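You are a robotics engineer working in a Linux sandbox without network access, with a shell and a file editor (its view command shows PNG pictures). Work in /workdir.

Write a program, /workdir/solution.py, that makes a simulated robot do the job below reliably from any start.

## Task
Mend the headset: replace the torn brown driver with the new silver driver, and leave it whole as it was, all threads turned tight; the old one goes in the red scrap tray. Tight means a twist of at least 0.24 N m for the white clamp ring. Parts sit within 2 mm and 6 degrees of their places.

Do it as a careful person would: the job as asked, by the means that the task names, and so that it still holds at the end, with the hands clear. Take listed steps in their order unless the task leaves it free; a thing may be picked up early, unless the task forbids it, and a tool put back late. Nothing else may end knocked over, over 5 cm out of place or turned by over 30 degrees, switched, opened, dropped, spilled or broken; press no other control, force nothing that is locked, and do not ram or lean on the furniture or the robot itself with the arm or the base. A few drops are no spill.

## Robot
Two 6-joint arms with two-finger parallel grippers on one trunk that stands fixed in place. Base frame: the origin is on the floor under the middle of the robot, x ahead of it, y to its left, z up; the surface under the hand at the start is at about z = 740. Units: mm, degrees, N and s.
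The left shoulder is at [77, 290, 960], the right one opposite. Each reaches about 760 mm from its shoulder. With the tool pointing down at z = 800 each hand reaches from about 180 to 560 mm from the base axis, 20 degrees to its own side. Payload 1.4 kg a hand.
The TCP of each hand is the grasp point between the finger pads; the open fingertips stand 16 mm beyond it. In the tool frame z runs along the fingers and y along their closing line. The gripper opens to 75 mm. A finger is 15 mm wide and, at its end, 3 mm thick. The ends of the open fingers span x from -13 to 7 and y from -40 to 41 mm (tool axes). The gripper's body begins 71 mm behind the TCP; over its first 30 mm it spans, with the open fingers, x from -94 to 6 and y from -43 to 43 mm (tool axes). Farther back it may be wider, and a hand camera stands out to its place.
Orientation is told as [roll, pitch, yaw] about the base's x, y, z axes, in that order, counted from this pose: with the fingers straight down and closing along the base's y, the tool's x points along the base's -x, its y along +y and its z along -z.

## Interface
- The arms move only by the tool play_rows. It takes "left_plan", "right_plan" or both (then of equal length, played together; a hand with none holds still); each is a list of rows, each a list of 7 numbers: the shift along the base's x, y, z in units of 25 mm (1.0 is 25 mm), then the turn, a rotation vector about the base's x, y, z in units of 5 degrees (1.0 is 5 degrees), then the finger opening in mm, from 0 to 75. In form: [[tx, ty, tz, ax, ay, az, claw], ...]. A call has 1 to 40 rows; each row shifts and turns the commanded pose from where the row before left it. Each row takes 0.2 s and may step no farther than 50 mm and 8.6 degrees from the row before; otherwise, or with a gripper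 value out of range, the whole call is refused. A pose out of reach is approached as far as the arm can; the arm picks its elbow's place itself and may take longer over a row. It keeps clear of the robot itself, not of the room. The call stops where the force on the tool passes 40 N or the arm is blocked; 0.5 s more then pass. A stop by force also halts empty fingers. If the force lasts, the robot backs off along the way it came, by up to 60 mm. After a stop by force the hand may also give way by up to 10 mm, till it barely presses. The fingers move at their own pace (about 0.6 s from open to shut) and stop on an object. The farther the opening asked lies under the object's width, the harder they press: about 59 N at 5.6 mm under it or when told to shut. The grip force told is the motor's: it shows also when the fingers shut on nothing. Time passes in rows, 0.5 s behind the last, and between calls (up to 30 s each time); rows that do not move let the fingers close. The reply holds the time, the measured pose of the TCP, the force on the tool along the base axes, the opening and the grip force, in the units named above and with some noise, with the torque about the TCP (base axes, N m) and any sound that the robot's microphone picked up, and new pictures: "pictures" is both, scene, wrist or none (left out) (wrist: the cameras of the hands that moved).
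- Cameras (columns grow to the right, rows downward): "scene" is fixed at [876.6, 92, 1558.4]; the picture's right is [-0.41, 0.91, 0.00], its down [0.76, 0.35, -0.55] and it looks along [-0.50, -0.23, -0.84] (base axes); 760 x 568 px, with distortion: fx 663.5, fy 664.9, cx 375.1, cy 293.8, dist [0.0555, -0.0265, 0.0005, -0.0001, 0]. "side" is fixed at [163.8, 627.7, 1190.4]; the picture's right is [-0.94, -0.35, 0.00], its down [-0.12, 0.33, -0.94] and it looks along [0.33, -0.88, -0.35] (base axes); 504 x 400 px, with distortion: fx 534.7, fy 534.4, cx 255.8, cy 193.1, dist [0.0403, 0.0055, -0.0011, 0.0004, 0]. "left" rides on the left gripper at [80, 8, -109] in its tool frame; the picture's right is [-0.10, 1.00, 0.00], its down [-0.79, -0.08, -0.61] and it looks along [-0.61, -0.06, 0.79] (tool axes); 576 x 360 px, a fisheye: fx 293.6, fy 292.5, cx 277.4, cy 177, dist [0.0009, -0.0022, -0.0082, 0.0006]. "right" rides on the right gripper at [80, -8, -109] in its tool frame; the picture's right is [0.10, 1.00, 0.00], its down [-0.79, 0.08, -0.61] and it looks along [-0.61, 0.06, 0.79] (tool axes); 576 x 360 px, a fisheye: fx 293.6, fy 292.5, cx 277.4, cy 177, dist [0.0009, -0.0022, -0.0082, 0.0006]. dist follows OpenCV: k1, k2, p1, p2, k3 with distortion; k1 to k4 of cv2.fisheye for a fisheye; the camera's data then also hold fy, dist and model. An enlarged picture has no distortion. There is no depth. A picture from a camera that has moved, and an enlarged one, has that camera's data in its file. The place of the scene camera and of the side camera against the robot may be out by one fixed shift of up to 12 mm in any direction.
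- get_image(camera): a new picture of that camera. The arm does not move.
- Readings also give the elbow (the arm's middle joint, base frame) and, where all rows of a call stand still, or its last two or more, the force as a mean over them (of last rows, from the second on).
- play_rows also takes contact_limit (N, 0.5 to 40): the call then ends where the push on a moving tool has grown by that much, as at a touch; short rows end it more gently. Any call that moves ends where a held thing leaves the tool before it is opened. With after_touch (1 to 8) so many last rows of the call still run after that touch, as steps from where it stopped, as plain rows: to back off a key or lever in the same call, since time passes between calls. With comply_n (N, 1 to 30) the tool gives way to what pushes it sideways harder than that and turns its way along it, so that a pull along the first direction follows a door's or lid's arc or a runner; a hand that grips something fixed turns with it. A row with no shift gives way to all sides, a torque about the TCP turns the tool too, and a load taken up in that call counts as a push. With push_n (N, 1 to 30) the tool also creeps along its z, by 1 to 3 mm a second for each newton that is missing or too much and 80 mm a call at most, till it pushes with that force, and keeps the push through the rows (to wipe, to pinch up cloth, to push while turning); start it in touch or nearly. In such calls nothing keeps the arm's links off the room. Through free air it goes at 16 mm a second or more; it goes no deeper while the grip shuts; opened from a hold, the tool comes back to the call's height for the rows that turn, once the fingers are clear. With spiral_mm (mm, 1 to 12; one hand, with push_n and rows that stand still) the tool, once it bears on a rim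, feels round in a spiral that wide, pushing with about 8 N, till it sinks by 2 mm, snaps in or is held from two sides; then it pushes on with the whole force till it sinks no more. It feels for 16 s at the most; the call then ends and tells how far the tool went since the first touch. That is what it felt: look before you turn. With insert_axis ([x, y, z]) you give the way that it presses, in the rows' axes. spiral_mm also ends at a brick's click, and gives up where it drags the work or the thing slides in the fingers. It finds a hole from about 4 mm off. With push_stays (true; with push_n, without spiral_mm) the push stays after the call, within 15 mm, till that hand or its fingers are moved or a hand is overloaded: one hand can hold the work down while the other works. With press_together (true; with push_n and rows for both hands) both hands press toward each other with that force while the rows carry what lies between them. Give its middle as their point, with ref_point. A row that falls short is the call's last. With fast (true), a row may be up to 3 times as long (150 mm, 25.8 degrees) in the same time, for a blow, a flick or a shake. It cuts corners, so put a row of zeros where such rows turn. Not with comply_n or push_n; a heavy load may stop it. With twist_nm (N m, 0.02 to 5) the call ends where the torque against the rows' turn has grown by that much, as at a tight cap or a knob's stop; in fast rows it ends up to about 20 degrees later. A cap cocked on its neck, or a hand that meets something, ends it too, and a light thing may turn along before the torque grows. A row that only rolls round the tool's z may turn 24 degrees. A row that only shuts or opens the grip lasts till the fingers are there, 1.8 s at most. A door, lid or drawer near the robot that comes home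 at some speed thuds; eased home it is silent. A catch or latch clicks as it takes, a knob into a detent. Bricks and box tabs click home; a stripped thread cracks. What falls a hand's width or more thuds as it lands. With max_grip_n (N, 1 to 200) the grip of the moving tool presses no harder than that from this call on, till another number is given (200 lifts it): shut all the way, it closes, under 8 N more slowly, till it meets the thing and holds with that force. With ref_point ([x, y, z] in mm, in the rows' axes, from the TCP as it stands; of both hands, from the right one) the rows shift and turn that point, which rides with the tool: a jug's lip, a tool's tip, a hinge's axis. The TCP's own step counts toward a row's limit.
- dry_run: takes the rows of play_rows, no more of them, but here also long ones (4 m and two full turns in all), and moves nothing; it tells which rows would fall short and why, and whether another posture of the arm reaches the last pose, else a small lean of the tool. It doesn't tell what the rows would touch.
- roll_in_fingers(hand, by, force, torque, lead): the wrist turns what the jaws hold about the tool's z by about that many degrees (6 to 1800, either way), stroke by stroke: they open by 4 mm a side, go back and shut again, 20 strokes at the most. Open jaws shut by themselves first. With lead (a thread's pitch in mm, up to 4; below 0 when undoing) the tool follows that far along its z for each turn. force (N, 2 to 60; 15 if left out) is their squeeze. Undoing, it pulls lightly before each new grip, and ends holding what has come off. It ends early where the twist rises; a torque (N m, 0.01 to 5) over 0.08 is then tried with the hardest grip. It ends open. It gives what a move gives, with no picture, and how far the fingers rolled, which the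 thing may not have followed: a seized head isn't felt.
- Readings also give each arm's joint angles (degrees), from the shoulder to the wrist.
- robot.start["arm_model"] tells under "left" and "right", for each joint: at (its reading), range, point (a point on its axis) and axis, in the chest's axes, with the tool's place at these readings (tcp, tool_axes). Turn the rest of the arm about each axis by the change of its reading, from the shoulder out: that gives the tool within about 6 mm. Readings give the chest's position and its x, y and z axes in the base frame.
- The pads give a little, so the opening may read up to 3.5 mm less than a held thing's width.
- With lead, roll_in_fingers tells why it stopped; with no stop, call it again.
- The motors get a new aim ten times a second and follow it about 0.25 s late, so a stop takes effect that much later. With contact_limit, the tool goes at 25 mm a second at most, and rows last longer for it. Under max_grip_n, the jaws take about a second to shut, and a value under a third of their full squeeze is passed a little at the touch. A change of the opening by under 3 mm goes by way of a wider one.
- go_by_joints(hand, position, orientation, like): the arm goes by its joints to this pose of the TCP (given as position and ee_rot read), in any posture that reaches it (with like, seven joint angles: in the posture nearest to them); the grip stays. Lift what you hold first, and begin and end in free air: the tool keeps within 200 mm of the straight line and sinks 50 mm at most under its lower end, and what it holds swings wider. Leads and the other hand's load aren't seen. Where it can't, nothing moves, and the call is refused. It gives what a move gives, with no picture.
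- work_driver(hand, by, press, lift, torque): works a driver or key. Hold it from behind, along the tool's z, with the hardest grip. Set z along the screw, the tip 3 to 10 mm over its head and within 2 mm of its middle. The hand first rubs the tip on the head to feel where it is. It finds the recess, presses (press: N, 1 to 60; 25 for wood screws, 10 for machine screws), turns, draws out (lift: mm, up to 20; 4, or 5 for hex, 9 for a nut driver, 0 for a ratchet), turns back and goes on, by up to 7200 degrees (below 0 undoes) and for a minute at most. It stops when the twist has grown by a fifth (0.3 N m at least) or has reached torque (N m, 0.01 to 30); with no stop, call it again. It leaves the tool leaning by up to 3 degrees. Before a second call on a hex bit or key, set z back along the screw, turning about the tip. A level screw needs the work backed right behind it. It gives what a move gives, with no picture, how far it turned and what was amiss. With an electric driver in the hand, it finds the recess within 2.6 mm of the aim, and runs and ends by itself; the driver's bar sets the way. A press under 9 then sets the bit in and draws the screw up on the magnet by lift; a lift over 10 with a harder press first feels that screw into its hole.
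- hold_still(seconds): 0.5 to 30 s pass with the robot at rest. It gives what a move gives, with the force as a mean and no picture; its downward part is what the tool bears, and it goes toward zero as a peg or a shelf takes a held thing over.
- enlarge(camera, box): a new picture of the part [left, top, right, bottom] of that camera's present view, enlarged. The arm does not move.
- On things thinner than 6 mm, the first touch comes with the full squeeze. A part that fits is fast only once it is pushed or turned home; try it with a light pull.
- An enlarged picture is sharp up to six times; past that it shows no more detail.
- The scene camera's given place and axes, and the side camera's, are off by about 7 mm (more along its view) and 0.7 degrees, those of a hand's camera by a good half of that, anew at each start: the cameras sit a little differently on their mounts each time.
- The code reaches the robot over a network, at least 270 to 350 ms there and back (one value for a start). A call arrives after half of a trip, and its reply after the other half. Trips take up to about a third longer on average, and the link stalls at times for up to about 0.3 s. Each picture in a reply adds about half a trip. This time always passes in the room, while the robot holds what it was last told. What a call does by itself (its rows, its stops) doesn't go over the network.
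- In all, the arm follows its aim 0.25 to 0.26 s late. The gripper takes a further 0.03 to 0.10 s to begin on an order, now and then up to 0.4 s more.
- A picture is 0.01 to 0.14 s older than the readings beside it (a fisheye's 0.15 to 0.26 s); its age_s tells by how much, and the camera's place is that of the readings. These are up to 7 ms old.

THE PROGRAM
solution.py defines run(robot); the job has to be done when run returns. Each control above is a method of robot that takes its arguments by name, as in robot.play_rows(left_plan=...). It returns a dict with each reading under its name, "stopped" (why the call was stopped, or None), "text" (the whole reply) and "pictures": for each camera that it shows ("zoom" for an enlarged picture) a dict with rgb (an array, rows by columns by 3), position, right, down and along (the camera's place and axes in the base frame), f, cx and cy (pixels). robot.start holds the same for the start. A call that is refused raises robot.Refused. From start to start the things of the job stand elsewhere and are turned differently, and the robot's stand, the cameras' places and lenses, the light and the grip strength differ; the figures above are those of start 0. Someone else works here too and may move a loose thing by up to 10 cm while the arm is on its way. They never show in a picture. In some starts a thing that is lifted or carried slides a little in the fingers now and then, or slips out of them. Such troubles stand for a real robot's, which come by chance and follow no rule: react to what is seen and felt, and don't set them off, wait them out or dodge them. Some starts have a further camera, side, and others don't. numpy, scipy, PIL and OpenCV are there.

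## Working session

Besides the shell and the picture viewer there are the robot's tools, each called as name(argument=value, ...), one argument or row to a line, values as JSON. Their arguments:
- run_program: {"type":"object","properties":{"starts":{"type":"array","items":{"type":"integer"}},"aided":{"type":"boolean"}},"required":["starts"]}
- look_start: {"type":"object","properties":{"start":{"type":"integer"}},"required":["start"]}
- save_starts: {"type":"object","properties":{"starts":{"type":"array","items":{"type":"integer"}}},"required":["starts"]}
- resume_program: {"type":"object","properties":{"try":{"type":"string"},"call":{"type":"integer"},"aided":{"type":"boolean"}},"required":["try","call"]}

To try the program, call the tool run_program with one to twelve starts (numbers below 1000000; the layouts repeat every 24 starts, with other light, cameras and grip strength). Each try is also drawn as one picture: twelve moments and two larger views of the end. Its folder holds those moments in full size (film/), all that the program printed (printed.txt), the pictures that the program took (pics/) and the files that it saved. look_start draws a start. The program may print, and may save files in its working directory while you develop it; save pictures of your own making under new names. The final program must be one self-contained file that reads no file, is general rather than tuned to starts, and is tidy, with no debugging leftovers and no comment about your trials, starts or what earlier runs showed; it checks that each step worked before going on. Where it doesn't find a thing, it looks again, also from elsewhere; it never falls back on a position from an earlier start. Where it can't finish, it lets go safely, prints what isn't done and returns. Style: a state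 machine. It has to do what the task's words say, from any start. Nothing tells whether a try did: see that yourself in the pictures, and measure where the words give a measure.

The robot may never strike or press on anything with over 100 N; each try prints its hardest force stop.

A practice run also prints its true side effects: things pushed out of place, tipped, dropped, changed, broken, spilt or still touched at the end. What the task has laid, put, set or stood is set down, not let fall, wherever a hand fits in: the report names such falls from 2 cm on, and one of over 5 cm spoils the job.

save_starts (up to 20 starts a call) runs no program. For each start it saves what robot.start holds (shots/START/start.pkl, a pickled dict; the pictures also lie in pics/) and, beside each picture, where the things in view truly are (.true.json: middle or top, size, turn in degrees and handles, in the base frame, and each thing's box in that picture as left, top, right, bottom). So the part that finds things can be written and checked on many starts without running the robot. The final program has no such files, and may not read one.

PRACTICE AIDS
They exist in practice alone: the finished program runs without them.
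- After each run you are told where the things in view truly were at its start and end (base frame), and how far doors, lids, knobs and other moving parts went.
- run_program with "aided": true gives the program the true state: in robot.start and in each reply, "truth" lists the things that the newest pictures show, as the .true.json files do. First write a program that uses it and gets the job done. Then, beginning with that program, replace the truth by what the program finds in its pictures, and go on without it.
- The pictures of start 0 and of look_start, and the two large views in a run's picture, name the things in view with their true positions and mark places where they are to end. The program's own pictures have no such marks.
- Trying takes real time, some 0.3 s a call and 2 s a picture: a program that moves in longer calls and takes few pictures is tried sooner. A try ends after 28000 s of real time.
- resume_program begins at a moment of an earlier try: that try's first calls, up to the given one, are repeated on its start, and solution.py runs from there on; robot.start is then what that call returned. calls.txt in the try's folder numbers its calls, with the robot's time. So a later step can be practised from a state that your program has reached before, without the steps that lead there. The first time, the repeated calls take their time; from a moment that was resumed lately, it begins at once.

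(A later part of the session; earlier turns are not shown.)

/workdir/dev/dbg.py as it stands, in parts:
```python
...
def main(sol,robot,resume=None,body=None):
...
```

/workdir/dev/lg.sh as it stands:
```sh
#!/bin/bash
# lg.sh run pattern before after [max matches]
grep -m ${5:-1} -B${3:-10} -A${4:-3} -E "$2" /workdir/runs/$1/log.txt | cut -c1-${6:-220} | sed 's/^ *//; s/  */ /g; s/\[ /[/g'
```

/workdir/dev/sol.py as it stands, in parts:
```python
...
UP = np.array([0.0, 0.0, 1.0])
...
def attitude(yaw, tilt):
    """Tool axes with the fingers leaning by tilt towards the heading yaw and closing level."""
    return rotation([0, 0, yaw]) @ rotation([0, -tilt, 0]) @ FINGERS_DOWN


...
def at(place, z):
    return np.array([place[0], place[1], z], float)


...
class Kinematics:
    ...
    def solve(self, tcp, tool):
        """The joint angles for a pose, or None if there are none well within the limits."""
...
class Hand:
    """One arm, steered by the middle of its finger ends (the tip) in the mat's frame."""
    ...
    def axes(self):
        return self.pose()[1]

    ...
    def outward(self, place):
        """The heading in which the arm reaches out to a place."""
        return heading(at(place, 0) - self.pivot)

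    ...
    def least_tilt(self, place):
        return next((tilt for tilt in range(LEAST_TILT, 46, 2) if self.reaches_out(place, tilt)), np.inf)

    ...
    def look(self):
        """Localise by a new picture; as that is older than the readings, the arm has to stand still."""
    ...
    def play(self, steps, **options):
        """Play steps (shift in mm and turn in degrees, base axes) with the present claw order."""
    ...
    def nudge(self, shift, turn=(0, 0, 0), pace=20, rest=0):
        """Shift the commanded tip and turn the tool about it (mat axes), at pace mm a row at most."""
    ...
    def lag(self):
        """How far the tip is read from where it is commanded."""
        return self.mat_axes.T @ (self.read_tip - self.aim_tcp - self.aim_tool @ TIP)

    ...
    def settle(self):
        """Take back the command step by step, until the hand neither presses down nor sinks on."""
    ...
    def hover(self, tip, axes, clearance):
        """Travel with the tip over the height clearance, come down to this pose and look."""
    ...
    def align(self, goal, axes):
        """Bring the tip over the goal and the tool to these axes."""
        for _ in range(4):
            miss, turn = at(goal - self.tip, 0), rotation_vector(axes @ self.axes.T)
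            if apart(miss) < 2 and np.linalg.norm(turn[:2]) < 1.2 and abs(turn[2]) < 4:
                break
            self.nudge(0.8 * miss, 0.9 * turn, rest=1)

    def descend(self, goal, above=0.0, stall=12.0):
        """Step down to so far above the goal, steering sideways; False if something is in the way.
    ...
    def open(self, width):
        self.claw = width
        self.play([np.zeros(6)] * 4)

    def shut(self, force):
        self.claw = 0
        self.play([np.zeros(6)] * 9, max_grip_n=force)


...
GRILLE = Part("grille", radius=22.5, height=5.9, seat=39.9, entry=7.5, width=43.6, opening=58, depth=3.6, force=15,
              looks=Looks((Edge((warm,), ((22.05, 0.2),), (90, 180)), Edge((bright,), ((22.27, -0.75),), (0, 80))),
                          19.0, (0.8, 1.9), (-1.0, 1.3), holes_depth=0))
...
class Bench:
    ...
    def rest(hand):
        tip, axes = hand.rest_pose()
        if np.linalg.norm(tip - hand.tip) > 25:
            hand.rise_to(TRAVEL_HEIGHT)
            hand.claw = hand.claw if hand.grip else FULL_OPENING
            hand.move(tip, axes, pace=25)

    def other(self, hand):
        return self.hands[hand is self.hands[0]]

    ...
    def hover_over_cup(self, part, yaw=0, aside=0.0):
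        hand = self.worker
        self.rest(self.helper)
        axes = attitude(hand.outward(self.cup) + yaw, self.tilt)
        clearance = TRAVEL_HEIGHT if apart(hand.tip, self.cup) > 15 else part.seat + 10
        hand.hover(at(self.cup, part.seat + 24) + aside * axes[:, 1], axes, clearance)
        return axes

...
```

```bash
cd /workdir/dev; cat > ../solution.py <<'E'
import sys; sys.path.insert(0,'/workdir/dev')
import sol,dbg,numpy as np,traceback
from sol import *
def body(job):
    h=job.worker; play=sol.Hand.play
    def show(tag):
        a=h.kinematics.solve(h.aim_tcp,h.aim_tool); r=h.kinematics.solve(h.tcp,h.tool)
        with np.printoptions(precision=2): print(f'  {tag:8s} tip={h.tip} lag={h.lag} dq={r-a} q={np.array(h.joints)[[0,1,3,4,5,6]]} w={h.opening}')
    def play2(s,steps,**o):
        r=play(s,steps,**o); show('z%.1f'%np.sum(steps,0)[2]); return r
    for k in range(3):
        h.claw=58; axes=job.hover_over_cup(GRILLE); goal=at(job.cup,46)   # stays in the air over the grille
        h.align(goal,axes); h.descend(goal,above=12); h.look()
        sol.Hand.play=play2
        h.descend(goal,stall=3); print('  -- arrived')
        if k==0:
            for _ in range(4): h.play([np.zeros(6)]*3)
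        if k==1:
            h.settle(); print('  -- settled')
            for _ in range(3): h.play([np.zeros(6)]*3)
            print('  -- shut'); h.shut(15); h.open(58)
        if k==2:
            h.settle(); print('  -- settled, shut'); h.shut(15); h.open(58)
            for _ in range(6): h.nudge(2*UP)
        sol.Hand.play=play
def run(robot): dbg.main(sol,robot,resume=('052_start75',254),body=body)
E
```

```text
(no output)
```

resume_program(
  try="052_start75",
  call=254,
)

```text
start 75: the program ran to its end; ended at 485 s after 66 calls; force stops 0; side effects: none; picture: runs/053_start75/film.png
truly, at the start (base frame, mm): new silver driver middle [506.0, 17.0, 760.0], turned 38.0 degrees; copper grille middle [547.0, 195.0, 789.0], turned -90.0 degrees; white clamp ring middle [547.0, 195.0, 787.0], turned -90.0 degrees; grey ear pad middle [547.0, 195.0, 793.0], turned -90.0 degrees; torn brown driver middle [547.0, 195.0, 783.0], turned -90.0 degrees; scrap top [445.0, -115.0, 756.0], turned -90.0 degrees; red scrap tray middle [445.0, -115.0, 763.0], turned -90.0 degrees; one-ear headset middle [487.0, 198.0, 768.0], turned -90.0 degrees; teal work board middle [485.0, 165.0, 756.0], turned -90.0 degrees
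truly, at the end (base frame, mm): new silver driver middle [506.0, 17.0, 760.0], turned 38.0 degrees; copper grille middle [549.0, 192.0, 789.0], turned -91.0 degrees; white clamp ring middle [423.0, 377.0, 760.0], turned 12.0 degrees; grey ear pad middle [400.0, 270.0, 767.0], turned -81.0 degrees; torn brown driver middle [549.0, 193.0, 783.0], turned -91.0 degrees; scrap top [445.0, -115.0, 756.0], turned -90.0 degrees; one-ear headset middle [489.0, 196.0, 768.0], turned -90.0 degrees; teal work board middle [485.0, 165.0, 756.0], turned -90.0 degrees; headset leaflet middle [814.0, 130.0, 873.0], turned -80.0 degrees; red scrap tray middle [445.0, -115.0, 763.0], turned -90.0 degrees
96  1.8  -1.95 -3.07 -0.83] q=[11.  54.6 62.6 48.  85.8 -0.7] w=0.8
  z0.0     tip=[64.12 22.08 44.61] lag=[ 0.86 -6.15  1.94] dq=[-0.68 -1.01  1.68 -1.9  -3.85 -0.37] q=[11.4 54.4 62.6 48.  85.  -0.3] w=58.1
  z-4.0    tip=[64.04 30.71 54.59] lag=[ 0.23 -0.73  4.4 ] dq=[-1.29 -2.03  2.86 -2.26 -4.   -0.87] q=[11.8 54.9 59.2 52.3 88.3  0. ] w=58.1
  z-3.0    tip=[63.98 29.75 51.01] lag=[ 0.16 -0.51  3.79] dq=[-1.32 -1.66  2.3  -1.78 -3.96 -0.69] q=[11.9 55.5 58.8 52.3 88.3  0.2] w=58.1
  z-2.0    tip=[63.89 28.76 50.41] lag=[ 0.03 -0.79  5.19] dq=[-1.28 -1.76  2.17 -1.56 -3.97 -0.76] q=[12.  55.6 58.8 52.3 88.3  0.3] w=58.1
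  z-2.0    tip=[64.85 28.15 49.2 ] lag=[ 0.91 -1.18  6.  ] dq=[-1.26 -1.81  2.08 -1.63 -3.94 -0.64] q=[12.  55.8 58.8 51.9 88.3  0.3] w=58.1
  z-2.0    tip=[66.46 27.52 49.38] lag=[ 2.92 -1.88  8.21] dq=[-1.23 -1.84  1.66 -1.58 -3.93 -0.61] q=[12.  55.8 58.8 51.5 88.3  0.4] w=58.1
  z-2.0    tip=[66.16 27.82 46.47] lag=[ 3.83 -1.97  7.31] dq=[-1.24 -1.52  1.27 -1.5  -3.93 -0.62] q=[12.  55.8 59.5 50.9 88.3  0.4] w=58.1
  -- arrived
  z2.0     tip=[65.07 27.85 44.86] lag=[ 1.69 -1.38  3.66] dq=[-0.98 -1.02  1.16 -1.19 -3.16 -0.52] q=[11.9 55.8 59.9 50.6 88.1  0.3] w=58.1
  z1.0     tip=[64.14 27.15 40.51] lag=[ 0.31 -1.67 -1.65] dq=[-0.86 -0.8   1.98 -2.04 -2.97 -0.33] q=[11.7 55.7 60.9 49.6 87.4  0.3] w=58.1
  -- settled, shut
  z0.0     tip=[64.78 28.09 39.51] lag=[ 0.95 -0.72 -2.65] dq=[-0.91 -0.74  2.1  -2.32 -2.78 -0.37] q=[11.7 55.8 61.1 49.2 87.5  0.3] w=43.3
  z0.0     tip=[64.76 27.84 39.5 ] lag=[ 0.93 -0.97 -2.65] dq=[-0.96 -0.72  2.08 -2.31 -2.99 -0.42] q=[11.7 55.8 61.1 49.2 87.4  0.3] w=58.3
  z2.0     tip=[64.33 28.04 39.51] lag=[ 0.51 -0.77 -4.65] dq=[-0.97 -0.61  2.32 -2.57 -2.99 -0.43] q=[11.6 55.8 61.1 49.3 87.4  0.3] w=58.3
  z2.0     tip=[63.18 28.06 40.02] lag=[-0.64 -0.76 -6.16] dq=[-0.94 -0.59  2.62 -2.69 -2.99 -0.4 ] q=[11.7 55.7 61.1 49.6 87.4  0.3] w=58.3
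  z2.0     tip=[61.27 28.49 40.25] lag=[-2.54 -0.34 -7.98] dq=[-0.95 -0.53  2.91 -2.63 -2.99 -0.41] q=[11.7 55.7 61.  50.1 87.3  0.3] w=58.3
  z2.0     tip=[60.86 27.41 40.75] lag=[-2.96 -1.44 -9.48] dq=[-0.81 -0.38  2.96 -2.74 -2.98 -0.37] q=[11.8 55.7 60.9 50.3 87.3  0.3] w=58.3
  z2.0     tip=[61.45 28.   42.75] lag=[-2.36 -0.84 -9.48] dq=[-0.9  -0.27  2.75 -2.64 -2.98 -0.36] q=[11.7 55.7 60.5 50.7 87.3  0.3] w=58.3
  z2.0     tip=[60.65 29.29 43.67] lag=[ -3.14   0.46 -10.59] dq=[-1.06 -0.13  2.73 -2.45 -3.09 -0.42] q=[11.6 55.7 60.3 51.2 87.3  0.3] w=58.3
```

```bash
cd /workdir/dev; grep -v "^    " ../runs/053_start75/log.txt | cut -c1-150 | head -42
```

```text
  z-4.2    tip=[63.68 27.36 56.41] lag=[ 0.39 -2.87  6.29] dq=[-1.1  -2.17  2.69 -2.09 -3.98 -0.29] q=[12.2 55.4 57.9 53.5 88.4 -0.2] w=58.2
  z-3.6    tip=[65.13 27.73 53.52] lag=[ 1.65 -2.98  7.03] dq=[-1.01 -1.97  2.15 -1.85 -3.68 -0.3 ] q=[12.2 55.8 57.9 52.9 88.6 -0.3] w=58.2
  z-2.6    tip=[65.65 27.6  51.91] lag=[ 2.72 -3.4   8.07] dq=[-1.03 -1.82  1.64 -1.59 -3.79 -0.31] q=[12.2 56.  57.9 52.7 88.6 -0.3] w=58.2
  z-2.1    tip=[64.89 28.11 48.92] lag=[ 2.78 -3.25  7.13] dq=[-1.05 -1.5   1.24 -1.32 -3.79 -0.33] q=[12.2 56.  58.5 52.2 88.6 -0.3] w=58.2
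  z-2.0    tip=[65.16 28.02 47.61] lag=[ 3.46 -3.44  7.84] dq=[-1.01 -1.61  1.29 -1.46 -3.68 -0.3 ] q=[12.2 56.  58.7 51.8 88.6 -0.3] w=58.2
  z-1.3    tip=[63.18 27.95 43.94] lag=[ 2.05 -3.66  5.42] dq=[-0.95 -1.46  1.56 -1.57 -3.67 -0.24] q=[12.2 56.  59.5 51.3 88.6 -0.3] w=58.2
  -- arrived
  z0.0     tip=[63.28 28.45 44.03] lag=[ 2.15 -3.16  5.52] dq=[-1.01 -1.47  1.55 -1.55 -3.68 -0.29] q=[12.2 56.  59.5 51.3 88.6 -0.3] w=58.2
  z0.0     tip=[63.28 28.45 43.93] lag=[ 2.15 -3.16  5.42] dq=[-1.01 -1.47  1.56 -1.57 -3.68 -0.29] q=[12.2 56.  59.5 51.3 88.6 -0.3] w=58.2
  z0.0     tip=[63.18 28.45 43.83] lag=[ 2.05 -3.16  5.32] dq=[-1.01 -1.49  1.62 -1.61 -3.68 -0.29] q=[12.2 56.  59.5 51.3 88.6 -0.3] w=58.2
  z0.0     tip=[63.18 28.45 43.83] lag=[ 2.05 -3.16  5.32] dq=[-1.01 -1.49  1.62 -1.61 -3.68 -0.29] q=[12.2 56.  59.5 51.3 88.6 -0.3] w=58.2
  z-4.8    tip=[66.4  28.9  56.95] lag=[ 2.95 -2.64  8.81] dq=[-1.04 -2.02  1.87 -1.79 -3.67 -0.69] q=[11.7 54.6 59.3 51.7 88.  -0.2] w=58.2
  z-3.8    tip=[65.38 28.9  52.55] lag=[ 3.1  -2.34  8.24] dq=[-1.08 -1.84  1.66 -1.66 -3.7  -0.82] q=[11.7 54.7 60.2 50.8 88.  -0.2] w=58.2
  z-2.3    tip=[65.1  28.8  49.95] lag=[ 3.5  -2.15  7.93] dq=[-1.11 -1.85  1.76 -1.85 -3.7  -0.85] q=[11.8 54.7 60.8 50.2 88.  -0.2] w=58.2
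  z-2.0    tip=[63.55 29.01 46.86] lag=[ 2.48 -1.7   6.83] dq=[-1.13 -1.84  1.99 -1.88 -3.71 -0.88] q=[11.8 54.7 61.5 49.7 88.  -0.2] w=58.2
  z-0.7    tip=[63.55 28.82 46.76] lag=[ 2.24 -1.55  7.42] dq=[-1.15 -1.95  2.07 -1.85 -3.71 -0.89] q=[11.8 54.7 61.5 49.6 88.  -0.2] w=58.2
  z-0.6    tip=[63.88 28.61 46.36] lag=[ 2.32 -1.51  7.63] dq=[-1.15 -2.08  2.26 -2.02 -3.71 -0.9 ] q=[11.8 54.7 61.6 49.5 88.  -0.2] w=58.2
  -- arrived
  z2.1     tip=[64.5  27.06 45.91] lag=[ 2.3  -2.61  5.1 ] dq=[-0.86 -1.43  1.64 -1.72 -3.16 -0.56] q=[11.8 54.7 61.7 49.1 87.4 -0.2] w=58.2
  z1.4     tip=[64.54 26.64 44.64] lag=[ 1.74 -2.28  2.49] dq=[-0.86 -1.01  1.46 -1.63 -3.09 -0.44] q=[11.5 54.7 61.9 48.8 86.6 -0.2] w=58.2
  z0.7     tip=[63.02 25.14 42.17] lag=[-0.23 -3.1  -0.59] dq=[-0.82 -0.72  1.66 -1.67 -3.35 -0.41] q=[11.3 54.7 62.6 48.2 85.6 -0.2] w=58.2
  -- settled
  z0.0     tip=[63.02 25.24 42.07] lag=[-0.23 -3.   -0.69] dq=[-0.83 -0.72  1.68 -1.69 -3.36 -0.42] q=[11.3 54.7 62.6 48.2 85.6 -0.2] w=58.2
  z0.0     tip=[62.92 25.35 41.97] lag=[-0.33 -2.9  -0.79] dq=[-0.84 -0.76  1.77 -1.75 -3.33 -0.33] q=[11.3 54.7 62.6 48.2 85.6 -0.2] w=58.2
  z0.0     tip=[62.92 25.35 41.97] lag=[-0.33 -2.9  -0.79] dq=[-0.84 -0.76  1.77 -1.75 -3.33 -0.33] q=[11.3 54.7 62.7 48.2 85.6 -0.2] w=58.2
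  -- shut
  z0.0     tip=[65.01 28.98 43.47] lag=[1.79 0.77 0.71] dq=[-1.16 -0.96  1.8  -1.95 -3.07 -0.83] q=[11.  54.6 62.6 48.  85.8 -0.7] w=0.8
  z0.0     tip=[64.12 22.08 44.61] lag=[ 0.86 -6.15  1.94] dq=[-0.68 -1.01  1.68 -1.9  -3.85 -0.37] q=[11.4 54.4 62.6 48.  85.  -0.3] w=58.1
  z-4.0    tip=[64.04 30.71 54.59] lag=[ 0.23 -0.73  4.4 ] dq=[-1.29 -2.03  2.86 -2.26 -4.   -0.87] q=[11.8 54.9 59.2 52.3 88.3  0. ] w=58.1
  z-3.0    tip=[63.98 29.75 51.01] lag=[ 0.16 -0.51  3.79] dq=[-1.32 -1.66  2.3  -1.78 -3.96 -0.69] q=[11.9 55.5 58.8 52.3 88.3  0.2] w=58.1
  z-2.0    tip=[63.89 28.76 50.41] lag=[ 0.03 -0.79  5.19] dq=[-1.28 -1.76  2.17 -1.56 -3.97 -0.76] q=[12.  55.6 58.8 52.3 88.3  0.3] w=58.1
  z-2.0    tip=[64.85 28.15 49.2 ] lag=[ 0.91 -1.18  6.  ] dq=[-1.26 -1.81  2.08 -1.63 -3.94 -0.64] q=[12.  55.8 58.8 51.9 88.3  0.3] w=58.1
  z-2.0    tip=[66.46 27.52 49.38] lag=[ 2.92 -1.88  8.21] dq=[-1.23 -1.84  1.66 -1.58 -3.93 -0.61] q=[12.  55.8 58.8 51.5 88.3  0.4] w=58.1
  z-2.0    tip=[66.16 27.82 46.47] lag=[ 3.83 -1.97  7.31] dq=[-1.24 -1.52  1.27 -1.5  -3.93 -0.62] q=[12.  55.8 59.5 50.9 88.3  0.4] w=58.1
  -- arrived
  z2.0     tip=[65.07 27.85 44.86] lag=[ 1.69 -1.38  3.66] dq=[-0.98 -1.02  1.16 -1.19 -3.16 -0.52] q=[11.9 55.8 59.9 50.6 88.1  0.3] w=58.1
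  z1.0     tip=[64.14 27.15 40.51] lag=[ 0.31 -1.67 -1.65] dq=[-0.86 -0.8   1.98 -2.04 -2.97 -0.33] q=[11.7 55.7 60.9 49.6 87.4  0.3] w=58.1
  -- settled, shut
  z0.0     tip=[64.78 28.09 39.51] lag=[ 0.95 -0.72 -2.65] dq=[-0.91 -0.74  2.1  -2.32 -2.78 -0.37] q=[11.7 55.8 61.1 49.2 87.5  0.3] w=43.3
  z0.0     tip=[64.76 27.84 39.5 ] lag=[ 0.93 -0.97 -2.65] dq=[-0.96 -0.72  2.08 -2.31 -2.99 -0.42] q=[11.7 55.8 61.1 49.2 87.4  0.3] w=58.3
  z2.0     tip=[64.33 28.04 39.51] lag=[ 0.51 -0.77 -4.65] dq=[-0.97 -0.61  2.32 -2.57 -2.99 -0.43] q=[11.6 55.8 61.1 49.3 87.4  0.3] w=58.3
  z2.0     tip=[63.18 28.06 40.02] lag=[-0.64 -0.76 -6.16] dq=[-0.94 -0.59  2.62 -2.69 -2.99 -0.4 ] q=[11.7 55.7 61.1 49.6 87.4  0.3] w=58.3
```

```bash
cd /workdir/dev; cat > ../solution.py <<'E'
import sys; sys.path.insert(0,'/workdir/dev')
import sol,dbg,numpy as np,traceback
from sol import *
def body(job):
    def rp(s): return sol.Rotation.from_matrix(s.axes@sol.FINGERS_DOWN).as_euler('xyz',degrees=True)
    for h,place in ((job.worker,at(job.cup,55)),(job.worker,np.array([20,-150,45.])),(job.helper,np.array([20,-150,45.])),(job.worker,np.array([-50,300,45.]))):
      job.rest(job.other(h)); tilt=h.least_tilt(at(place,10)); print(h.name,place,tilt)
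      for share in (0,0.5,1.0,'old'):
        h.claw=58; axes=attitude(h.outward(place),tilt); h.hover(place+25*UP,axes,60); goal=place
        h.align(goal,axes); h.descend(goal,above=12); h.descend(goal,stall=3); t0=h.tip; r0=rp(h); l0=h.lag
        if share=='old': h.settle()
        elif share: h.nudge(max(share*h.lag[2],2.4)*UP)
        t1=h.tip; h.claw=44; h.play([np.zeros(6)]*6,max_grip_n=15); t2=h.tip
        print(f'  {share} lag0={l0} settle={t1-t0} shut={t2-t1} turn={rp(h)-r0} lag={h.lag}')
def run(robot): dbg.main(sol,robot,resume=('052_start75',254),body=body)
E
```

```text
(no output)
```

resume_program(
  try="052_start75",
  call=254,
)

```text
start 75: the program ran to its end; ended at 734 s after 247 calls; force stops 0; side effects: none; picture: runs/054_start75/film.png
truly, at the start (base frame, mm): new silver driver middle [506.0, 17.0, 760.0], turned 38.0 degrees; copper grille middle [547.0, 195.0, 789.0], turned -90.0 degrees; white clamp ring middle [547.0, 195.0, 787.0], turned -90.0 degrees; grey ear pad middle [547.0, 195.0, 793.0], turned -90.0 degrees; torn brown driver middle [547.0, 195.0, 783.0], turned -90.0 degrees; scrap top [445.0, -115.0, 756.0], turned -90.0 degrees; red scrap tray middle [445.0, -115.0, 763.0], turned -90.0 degrees; one-ear headset middle [487.0, 198.0, 768.0], turned -90.0 degrees; teal work board middle [485.0, 165.0, 756.0], turned -90.0 degrees
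truly, at the end (base frame, mm): new silver driver middle [506.0, 17.0, 760.0], turned 38.0 degrees; copper grille middle [548.0, 193.0, 789.0], turned -89.0 degrees; white clamp ring middle [423.0, 377.0, 760.0], turned 12.0 degrees; grey ear pad middle [400.0, 270.0, 767.0], turned -81.0 degrees; torn brown driver middle [548.0, 193.0, 783.0], turned -90.0 degrees; scrap top [445.0, -115.0, 756.0], turned -90.0 degrees; red scrap tray middle [445.0, -115.0, 763.0], turned -90.0 degrees; one-ear headset middle [489.0, 196.0, 768.0], turned -90.0 degrees; teal work board middle [485.0, 165.0, 756.0], turned -90.0 degrees
left [64.  28.3 55. ] 12
  0 lag0=[ 2.4 -2.9  7.5] settle=[0. 0. 0.] shut=[-0.7  0.9 -4. ] turn=[0.4 0.1 0. ] lag=[ 1.7 -2.   3.5]
  0.5 lag0=[ 1.3 -2.8  3.9] settle=[0.  0.2 0.1] shut=[-0.6  0.2 -0.5] turn=[0.1 0.2 0.1] lag=[ 0.6 -2.3  1.1]
  1.0 lag0=[ 2.1 -2.3  7.6] settle=[-1.4  0.1  0. ] shut=[-0.3  0.5  1.4] turn=[-0.   0.5  0.1] lag=[ 0.4 -1.7  1.4]
  old lag0=[ 2.9 -2.2  6.6] settle=[-1.  -2.7 -4.2] shut=[-1.1  0.3 -2.6] turn=[-2.2  0.   0.4] lag=[-1.  -3.  -3.6]
left [  20. -150.   45.] 12
  0 lag0=[ 1.3 -2.4  2.2] settle=[0. 0. 0.] shut=[-0.3  0.6 -2.2] turn=[0.3 0.1 0. ] lag=[ 1.1 -1.9 -0.1]
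  0.5 lag0=[-0.8 -1.8 -5.5] settle=[-0.2 -0.1  0. ] shut=[ 0.5 -0.5  3.2] turn=[ 0.1 -0.1 -0.1] lag=[-0.5 -2.4 -4.7]
  1.0 lag0=[-1.2  0.1 -6.3] settle=[-0.1  0.   0.2] shut=[ 2.5 -1.   8.1] turn=[ 0.1 -0.5 -0. ] lag=[ 1.3 -0.9 -0.4]
  old lag0=[-0.2  0.9 -7.5] settle=[ 0.1 -0.1  0.4] shut=[ 1.2 -1.   1.9] turn=[ 0.1 -0.4 -0. ] lag=[ 1.1 -0.2 -6.6]
right [  20. -150.   45.] 18
  0 lag0=[0.3 0.8 5.2] settle=[0. 0. 0.] shut=[ 0.1 -0.2 -0.3] turn=[ 0.1 -0.  -0.2] lag=[0.3 0.6 4.9]
  0.5 lag0=[-2.1 -2.5 -8.5] settle=[-0.2  0.5  0.4] shut=[-0.1  0.1  0.4] turn=[-0.  -0.1  0.2] lag=[ -2.4  -1.8 -10.1]
  1.0 lag0=[0.7 1.2 7. ] settle=[-1.8 -1.1  0.6] shut=[ 0.   0.1 -0.1] turn=[ 0.   0.4 -0. ] lag=[-1.1  0.3  0.5]
  old lag0=[0.4 1.5 5.9] settle=[0.3 1.1 0.9] shut=[-1.  -1.  -2.8] turn=[ 0.   0.1 -0. ] lag=[-0.4  0.3 -0.3]
left [-50. 300.  45.] 12
  0 lag0=[ 4.6 -0.9  4.2] settle=[0. 0. 0.] shut=[-1.8 -0.  -3. ] turn=[0.2 0.6 0. ] lag=[ 2.8 -0.9  1.2]
  0.5 lag0=[ 4.7 -0.8  4. ] settle=[-0.1 -0.   0.1] shut=[-0.1 -0.2 -0.2] turn=[ 0. -0. -0.] lag=[ 4.5 -1.   1.5]
  1.0 lag0=[ 4.7 -1.2  2.7] settle=[-1.1 -0.2 -0.3] shut=[-0.6 -0.1 -0.5] turn=[0.1 0.2 0. ] lag=[ 2.9 -1.5 -0.8]
  old lag0=[ 4.6 -1.6  3.3] settle=[ 1.5 -1.5 -0.2] shut=[ 0.6  0.3 -2.1] turn=[-1.6 -0.7  0.4] lag=[ 4.3 -1.8 -0.4]
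```

```bash
cd /workdir/dev; awk '/^left \[  20/{c=1} /^left \[-50/{c=0} c' ../runs/054_start75/log.txt | cut -c1-140
```

```text
left [  20. -150.   45.] 12
    [326] look l  tip=[  19.2 -147.3   58.7] rpy=[ -3.1 -12.4 -31.8] jump=[-1.  3. -2.] n=[235] w=57.6
    [330] descend () {'above': 12} ok=True steps=2 tip-goal=[-1.6  0.5  8.9]
    [335] descend () {'stall': 3} ok=True steps=5 tip-goal=[-0.6  0.1 -4.4]
  0 lag0=[ 1.3 -2.4  2.2] settle=[0. 0. 0.] shut=[-0.3  0.6 -2.2] turn=[0.3 0.1 0. ] lag=[ 1.1 -1.9 -0.1]
    [340] look l  tip=[  16.8 -152.8   53.6] rpy=[ -2.7 -11.6 -32.5] jump=[-1.6 -1.5 -0.4] n=[230] w=57.9
    [341] descend () {'above': 12} ok=True steps=0 tip-goal=[ 0.3 -0.4  9.7]
    [347] descend () {'stall': 3} ok=True steps=6 tip-goal=[ 0.3 -0.4 -0. ]
  0.5 lag0=[-0.8 -1.8 -5.5] settle=[-0.2 -0.1  0. ] shut=[ 0.5 -0.5  3.2] turn=[ 0.1 -0.1 -0.1] lag=[-0.5 -2.4 -4.7]
    [353] look l  tip=[  18.5 -151.7   58. ] rpy=[ -3.1 -12.1 -32.2] jump=[ 0.3 -0.1  0.4] n=[236] w=58.0
    [356] descend () {'above': 12} ok=True steps=1 tip-goal=[-0.8  0.8 10.6]
    [361] descend () {'stall': 3} ok=True steps=5 tip-goal=[-1.3  0.6 -2.5]
  1.0 lag0=[-1.2  0.1 -6.3] settle=[-0.1  0.   0.2] shut=[ 2.5 -1.   8.1] turn=[ 0.1 -0.5 -0. ] lag=[ 1.3 -0.9 -0.4]
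    [367] look l  tip=[  16.7 -151.    52.4] rpy=[ -3.  -11.6 -32.4] jump=[-0.1 -0.1 -0.3] n=[233] w=58.4
    [368] descend () {'above': 12} ok=True steps=0 tip-goal=[1.4 1.2 8.3]
    [373] descend () {'stall': 3} ok=True steps=5 tip-goal=[ 0.1  0.4 -0. ]
  old lag0=[-0.2  0.9 -7.5] settle=[ 0.1 -0.1  0.4] shut=[ 1.2 -1.   1.9] turn=[ 0.1 -0.4 -0. ] lag=[ 1.1 -0.2 -6.6]
right [  20. -150.   45.] 18
    [380] look r  tip=[  23.3 -155.5   67.6] rpy=[  0.2 -18.   35.3] jump=[ 2.7 -5.9 -2.4] n=[365] w=58.1
    [385] descend () {'above': 12} ok=True steps=3 tip-goal=[-1.6 -0.4  8.2]
    [390] descend () {'stall': 3} ok=True steps=5 tip-goal=[-1.1 -0.3 -2.1]
  0 lag0=[0.3 0.8 5.2] settle=[0. 0. 0.] shut=[ 0.1 -0.2 -0.3] turn=[ 0.1 -0.  -0.2] lag=[0.3 0.6 4.9]
    [395] look r  tip=[  17.6 -151.2   56.7] rpy=[ -0.  -17.1  35.2] jump=[-0.7  0.2 -0.9] n=[362] w=57.5
    [397] descend () {'above': 12} ok=True steps=0 tip-goal=[0.4 0.4 9.2]
    [402] descend () {'stall': 3} ok=True steps=5 tip-goal=[-0.4 -1.1 -1.5]
  0.5 lag0=[-2.1 -2.5 -8.5] settle=[-0.2  0.5  0.4] shut=[-0.1  0.1  0.4] turn=[-0.  -0.1  0.2] lag=[ -2.4  -1.8 -10.1]
    [408] look r  tip=[  20.  -149.4   68.6] rpy=[ -0.1 -18.5  35.3] jump=[-0.3  0.5  0.6] n=[380] w=58.1
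    [410] descend () {'above': 12} ok=True steps=2 tip-goal=[-0.2  0.3 12.3]
    [415] descend () {'stall': 3} ok=True steps=5 tip-goal=[-0.3 -0.2  0.3]
  1.0 lag0=[0.7 1.2 7. ] settle=[-1.8 -1.1  0.6] shut=[ 0.   0.1 -0.1] turn=[ 0.   0.4 -0. ] lag=[-1.1  0.3  0.5]
    [422] look r  tip=[  19.7 -149.8   65.9] rpy=[ -0.1 -18.3  35.3] jump=[0.2 0.  0.1] n=[374] w=57.9
    [424] descend () {'above': 12} ok=True steps=2 tip-goal=[ 0.1  0.5 11.7]
    [430] descend () {'stall': 3} ok=True steps=6 tip-goal=[ 0.1 -0.1  0.2]
  old lag0=[0.4 1.5 5.9] settle=[0.3 1.1 0.9] shut=[-1.  -1.  -2.8] turn=[ 0.   0.1 -0. ] lag=[-0.4  0.3 -0.3]
```

```bash
cd /workdir/dev; for s in 76 77; do awk '/^fit new driver/{buf=""} {buf=buf"\n"$0} /did not sit/{print buf; exit}' ../runs/052_start$s/log.txt | tail -48 | head -24 | cut -c1-150; echo; done;  ./lg.sh 052_start79 'does not go down' 30 0 1 150
```

```text
    [510] look l  tip=[61.9 29.1 36.9] rpy=[  0.  -15.4 -14.9] jump=[-0.1 -0.6 -0.1] n=[204] w=38.9
    [515] descend () {'stall': 5} ok=False steps=5 tip-goal=[ 1.2 -0.2  1.9]
    [516] look l  tip=[62.7 29.  35.6] rpy=[  0.  -15.9 -15. ] jump=[-0.3 -0.4  0.5] n=[208] w=38.9
      cup [62.3 29.6  0. ]
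      fit new driver: guess=[63.3 28.9 41.1] top=[64.2 28.5 40.3] at_h=[63.2 28.8 41.1] lean=0.6 q=1.00
    [523] look l  tip=[64.  28.8 60. ] rpy=[  0.  -16.4 -15. ] jump=[ 0.2  1.6 -0.1] n=[240] w=38.9
      cup [62.3 29.7  0.1]
      fit new driver: guess=[64.6 28.7 65.6] top=[65.5 28.3 64.7] at_h=[64.5 28.7 65.6] lean=0.9 q=1.00
    [528] descend () {'above': 11} ok=True steps=2 tip-goal=[ 0.   0.  11.8]
    [529] look l  tip=[61.8 29.4 44.7] rpy=[  0.  -16.1 -15.2] jump=[ 0.2 -0.6 -0.2] n=[221] w=38.9
      cup [62.3 29.7  0. ]
      fit new driver: guess=[62.4 29.2 50.2] top=[63.4 28.8 49.3] at_h=[62.4 29.2 50.2] lean=0.7 q=1.00
    [533] descend () {'above': 6} ok=True steps=2 tip-goal=[-0.3 -0.3  5.8]
    [534] look l  tip=[61.3 29.5 38.9] rpy=[  0.1 -16.2 -15.2] jump=[ 0.  -0.1  0. ] n=[214] w=38.9
    [539] descend () {'stall': 5} ok=False steps=5 tip-goal=[1.2 0.1 2. ]
    [540] look l  tip=[62.5 29.1 35.5] rpy=[  0.1 -16.4 -15.3] jump=[-0.3 -0.7  0.2] n=[205] w=38.9
      cup [62.2 29.6 -0.1]
      fit new driver: guess=[63.1 29.  41.1] top=[64.  28.6 40.2] at_h=[63.  29.  41.1] lean=1.1 q=1.00
    [549] look l  tip=[64.5 29.8 61.2] rpy=[  0.3 -12.5 -15.5] jump=[ 0.4  1.8 -0.1] n=[242] w=74.3
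      cup [62.4 29.7  0.1]
      fit new driver: guess=[62.4 29.7 39.7] top=[62.7 29.6 40.4] at_h=[63.3 29.3 39.7] lean=3.9 q=0.97
    [553] look l  tip=[65.4 24.4 61.7] rpy=[ -1.  -12.5  13.8] jump=[ 1.4 -1.8  0.2] n=[275] w=74.3
      cup [62.3 29.6 -0. ]
      fit new driver: guess=[62.3 29.6 39.7] top=[62.5 29.1 40.3] at_h=[63.  29.1 39.7] lean=3.9 q=0.84

    [540] descend () {'stall': 3} ok=True steps=3 tip-goal=[-0.8  0.3 -1.7]
    [542] shut 12 w=39.0 moved=[0.  0.  0.3] lag=[-3.1 -3.4  0.2]
    [543] look l  tip=[147.4  31.9  12.2] rpy=[ -0.1 -19.9 -36.9] jump=[-0.1 -0.2  0.1] n=[114] w=39.0
      fit new driver: guess=[147.1  32.3  16. ] top=[147.4  31.7  15.4] at_h=[146.8  32.2  16. ] lean=0.3 q=0.99
    [549] look l  tip=[56.8 33.8 49.8] rpy=[  0.1 -19.6 -19.7] jump=[3.4 2.5 0.1] n=[283] w=39.0
      cup [60.2 30.6  0. ]
      fit new driver: guess=[56.2 34.  53.6] top=[56.9 33.7 53. ] at_h=[56.2 34.  53.6] lean=4.1@162 q=1.00
    [556] descend () {'above': 11} ok=True steps=2 tip-goal=[-0.9 -0.4 11.4]
    [557] look l  tip=[60.  29.9 46.3] rpy=[  0.1 -19.9 -19.8] jump=[ 0.2 -0.1  0.1] n=[280] w=39.0
      cup [60.2 30.5  0.2]
      fit new driver: guess=[59.4 30.1 50.1] top=[60.1 29.8 49.5] at_h=[59.4 30.1 50.1] lean=4.4@162 q=1.00
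    [560] descend () {'above': 6} ok=True steps=1 tip-goal=[-1.3 -0.2  5.7]
    [561] look l  tip=[59.6 29.9 40.5] rpy=[  0.1 -19.6 -19.9] jump=[-0.  -0.3 -0.1] n=[271] w=39.0
    [566] look l  tip=[60.  29.9 38.9] rpy=[  0.1 -19.4 -20. ] jump=[-0.2 -0.5  0. ] n=[265] w=39.0
    [571] look l  tip=[61.1 29.5 38.5] rpy=[  0.1 -19.5 -20.1] jump=[-0.4 -0.5  0.1] n=[262] w=39.0
    [575] look l  tip=[61.4 29.7 38.7] rpy=[  0.2 -19.5 -20.3] jump=[-0.  -0.7 -0.4] n=[266] w=39.0
    [581] descend () {'stall': 5} ok=True steps=6 tip-goal=[ 1.  -0.1  0.5]
    [582] look l  tip=[61.9 30.1 35.8] rpy=[  0.2 -19.6 -20.4] jump=[ 0.1 -0.1  0.5] n=[261] w=39.0
      cup [60.4 30.5 -0. ]
      fit new driver: guess=[61.3 30.2 39.6] top=[62.1 29.9 38.9] at_h=[61.3 30.3 39.6] lean=4.4@162 q=1.00
    [591] look l  tip=[61.2 30.1 59.5] rpy=[  0.2 -12.8 -19.8] jump=[ 0.6  2.6 -0.9] n=[291] w=74.6
      cup [60.6 30.6  0.1]
      fit new driver: guess=[60.6 30.6 39.7] top=[61.2 30.4 40.3] at_h=[61.7 30.2 39.7] lean=4.3@164 q=1.00
    [595] look l  tip=[61.6 26.6 61.3] rpy=[ -0.5 -12.9   9.9] jump=[1.  0.7 0.3] n=[315] w=74.6

cup [60.4 30.5 -0.1]
fit new driver: guess=[61.3 30.7 41.8] top=[60. 31. 42.6] at_h=[61.2 30.7 41.8] lean=1.9 q=1.00
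[564] look l tip=[62. 30.9 57.9] rpy=[-0. -21.2 -13.7] jump=[0.2 1.9 -0.1] n=[240] w=39.0
cup [60.4 30.6 0.1]
fit new driver: guess=[61.3 31.1 63.5] top=[60.3 31.4 64.3] at_h=[61.3 31.1 63.5] lean=2.1 q=1.00
[571] descend () {'above': 11} ok=True steps=3 tip-goal=[2.6 -0.2 11.8]
[572] look l tip=[63.5 29.9 44.7] rpy=[0. -20.3 -13.7] jump=[-0. -0.4 0. ] n=[229] w=39.0
cup [60.4 30.4 0. ]
fit new driver: guess=[62.9 30.1 50.4] top=[61.8 30.4 51.2] at_h=[62.9 30. 50.4] lean=1.8 q=1.00
[576] descend () {'above': 6} ok=True steps=2 tip-goal=[0.5 -0.2 5.7]
[577] look l tip=[61.5 29.9 38.4] rpy=[0. -20.3 -13.7] jump=[-0.1 0. -0.2] n=[214] w=39.0
[582] descend () {'stall': 5} ok=False steps=5 tip-goal=[0.8 -0.3 2.8]
[583] look l tip=[61.8 29.8 36.2] rpy=[0. -20.6 -13.8] jump=[0.1 -0. 0.4] n=[214] w=39.0
cup [60.3 30.5 -0. ]
fit new driver: guess=[61.2 30. 41.8] top=[60. 30.3 42.6] at_h=[61.1 29.9 41.8] lean=1.8 q=1.00
[590] look l tip=[61.8 29.7 56.4] rpy=[0. -21.2 -13.8] jump=[-0. 0.1 -0.3] n=[238] w=39.0
cup [60.4 30.5 0.1]
fit new driver: guess=[61.1 29.9 62. ] top=[60.2 30.2 62.7] at_h=[61.1 29.9 62. ] lean=2.0 q=1.00
[598] descend () {'above': 11} ok=True steps=3 tip-goal=[3.6 -1. 11.9]
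[599] look l tip=[64.3 29. 44.7] rpy=[0.1 -20.9 -13.9] jump=[-0.1 -0.4 -0.1] n=[231] w=39.0
cup [60.4 30.5 0. ]
fit new driver: guess=[63.6 29.2 50.4] top=[62.5 29.5 51.2] at_h=[63.6 29.2 50.4] lean=1.7 q=1.00
[603] descend () {'above': 6} ok=True steps=2 tip-goal=[0.7 -1.1 6.7]
[604] look l tip=[61.7 29.5 39.6] rpy=[0.1 -20.9 -13.9] jump=[-0. 0. 0.1] n=[206] w=39.0
[609] look l tip=[59.6 29.9 37.3] rpy=[0.1 -20.7 -13.9] jump=[-0.3 -0.2 -0.1] n=[225] w=39.0
[614] look l tip=[60.6 29.7 37. ] rpy=[0.1 -20.7 -13.9] jump=[-0.2 -1. 0.2] n=[221] w=39.0
[618] descend () {'stall': 5} ok=False steps=4 tip-goal=[-0.3 -0.2 3.1]
[619] look l tip=[60.6 29.8 36.2] rpy=[0.1 -20.6 -13.9] jump=[-0. -0.3 0.1] n=[219] w=39.0
cup [60.4 30.5 -0.1]
fit new driver: guess=[59.9 30. 41.9] top=[58.8 30.3 42.6] at_h=[59.8 30. 41.9] lean=1.6 q=1.00
setback: the new driver does not go down into its place
```

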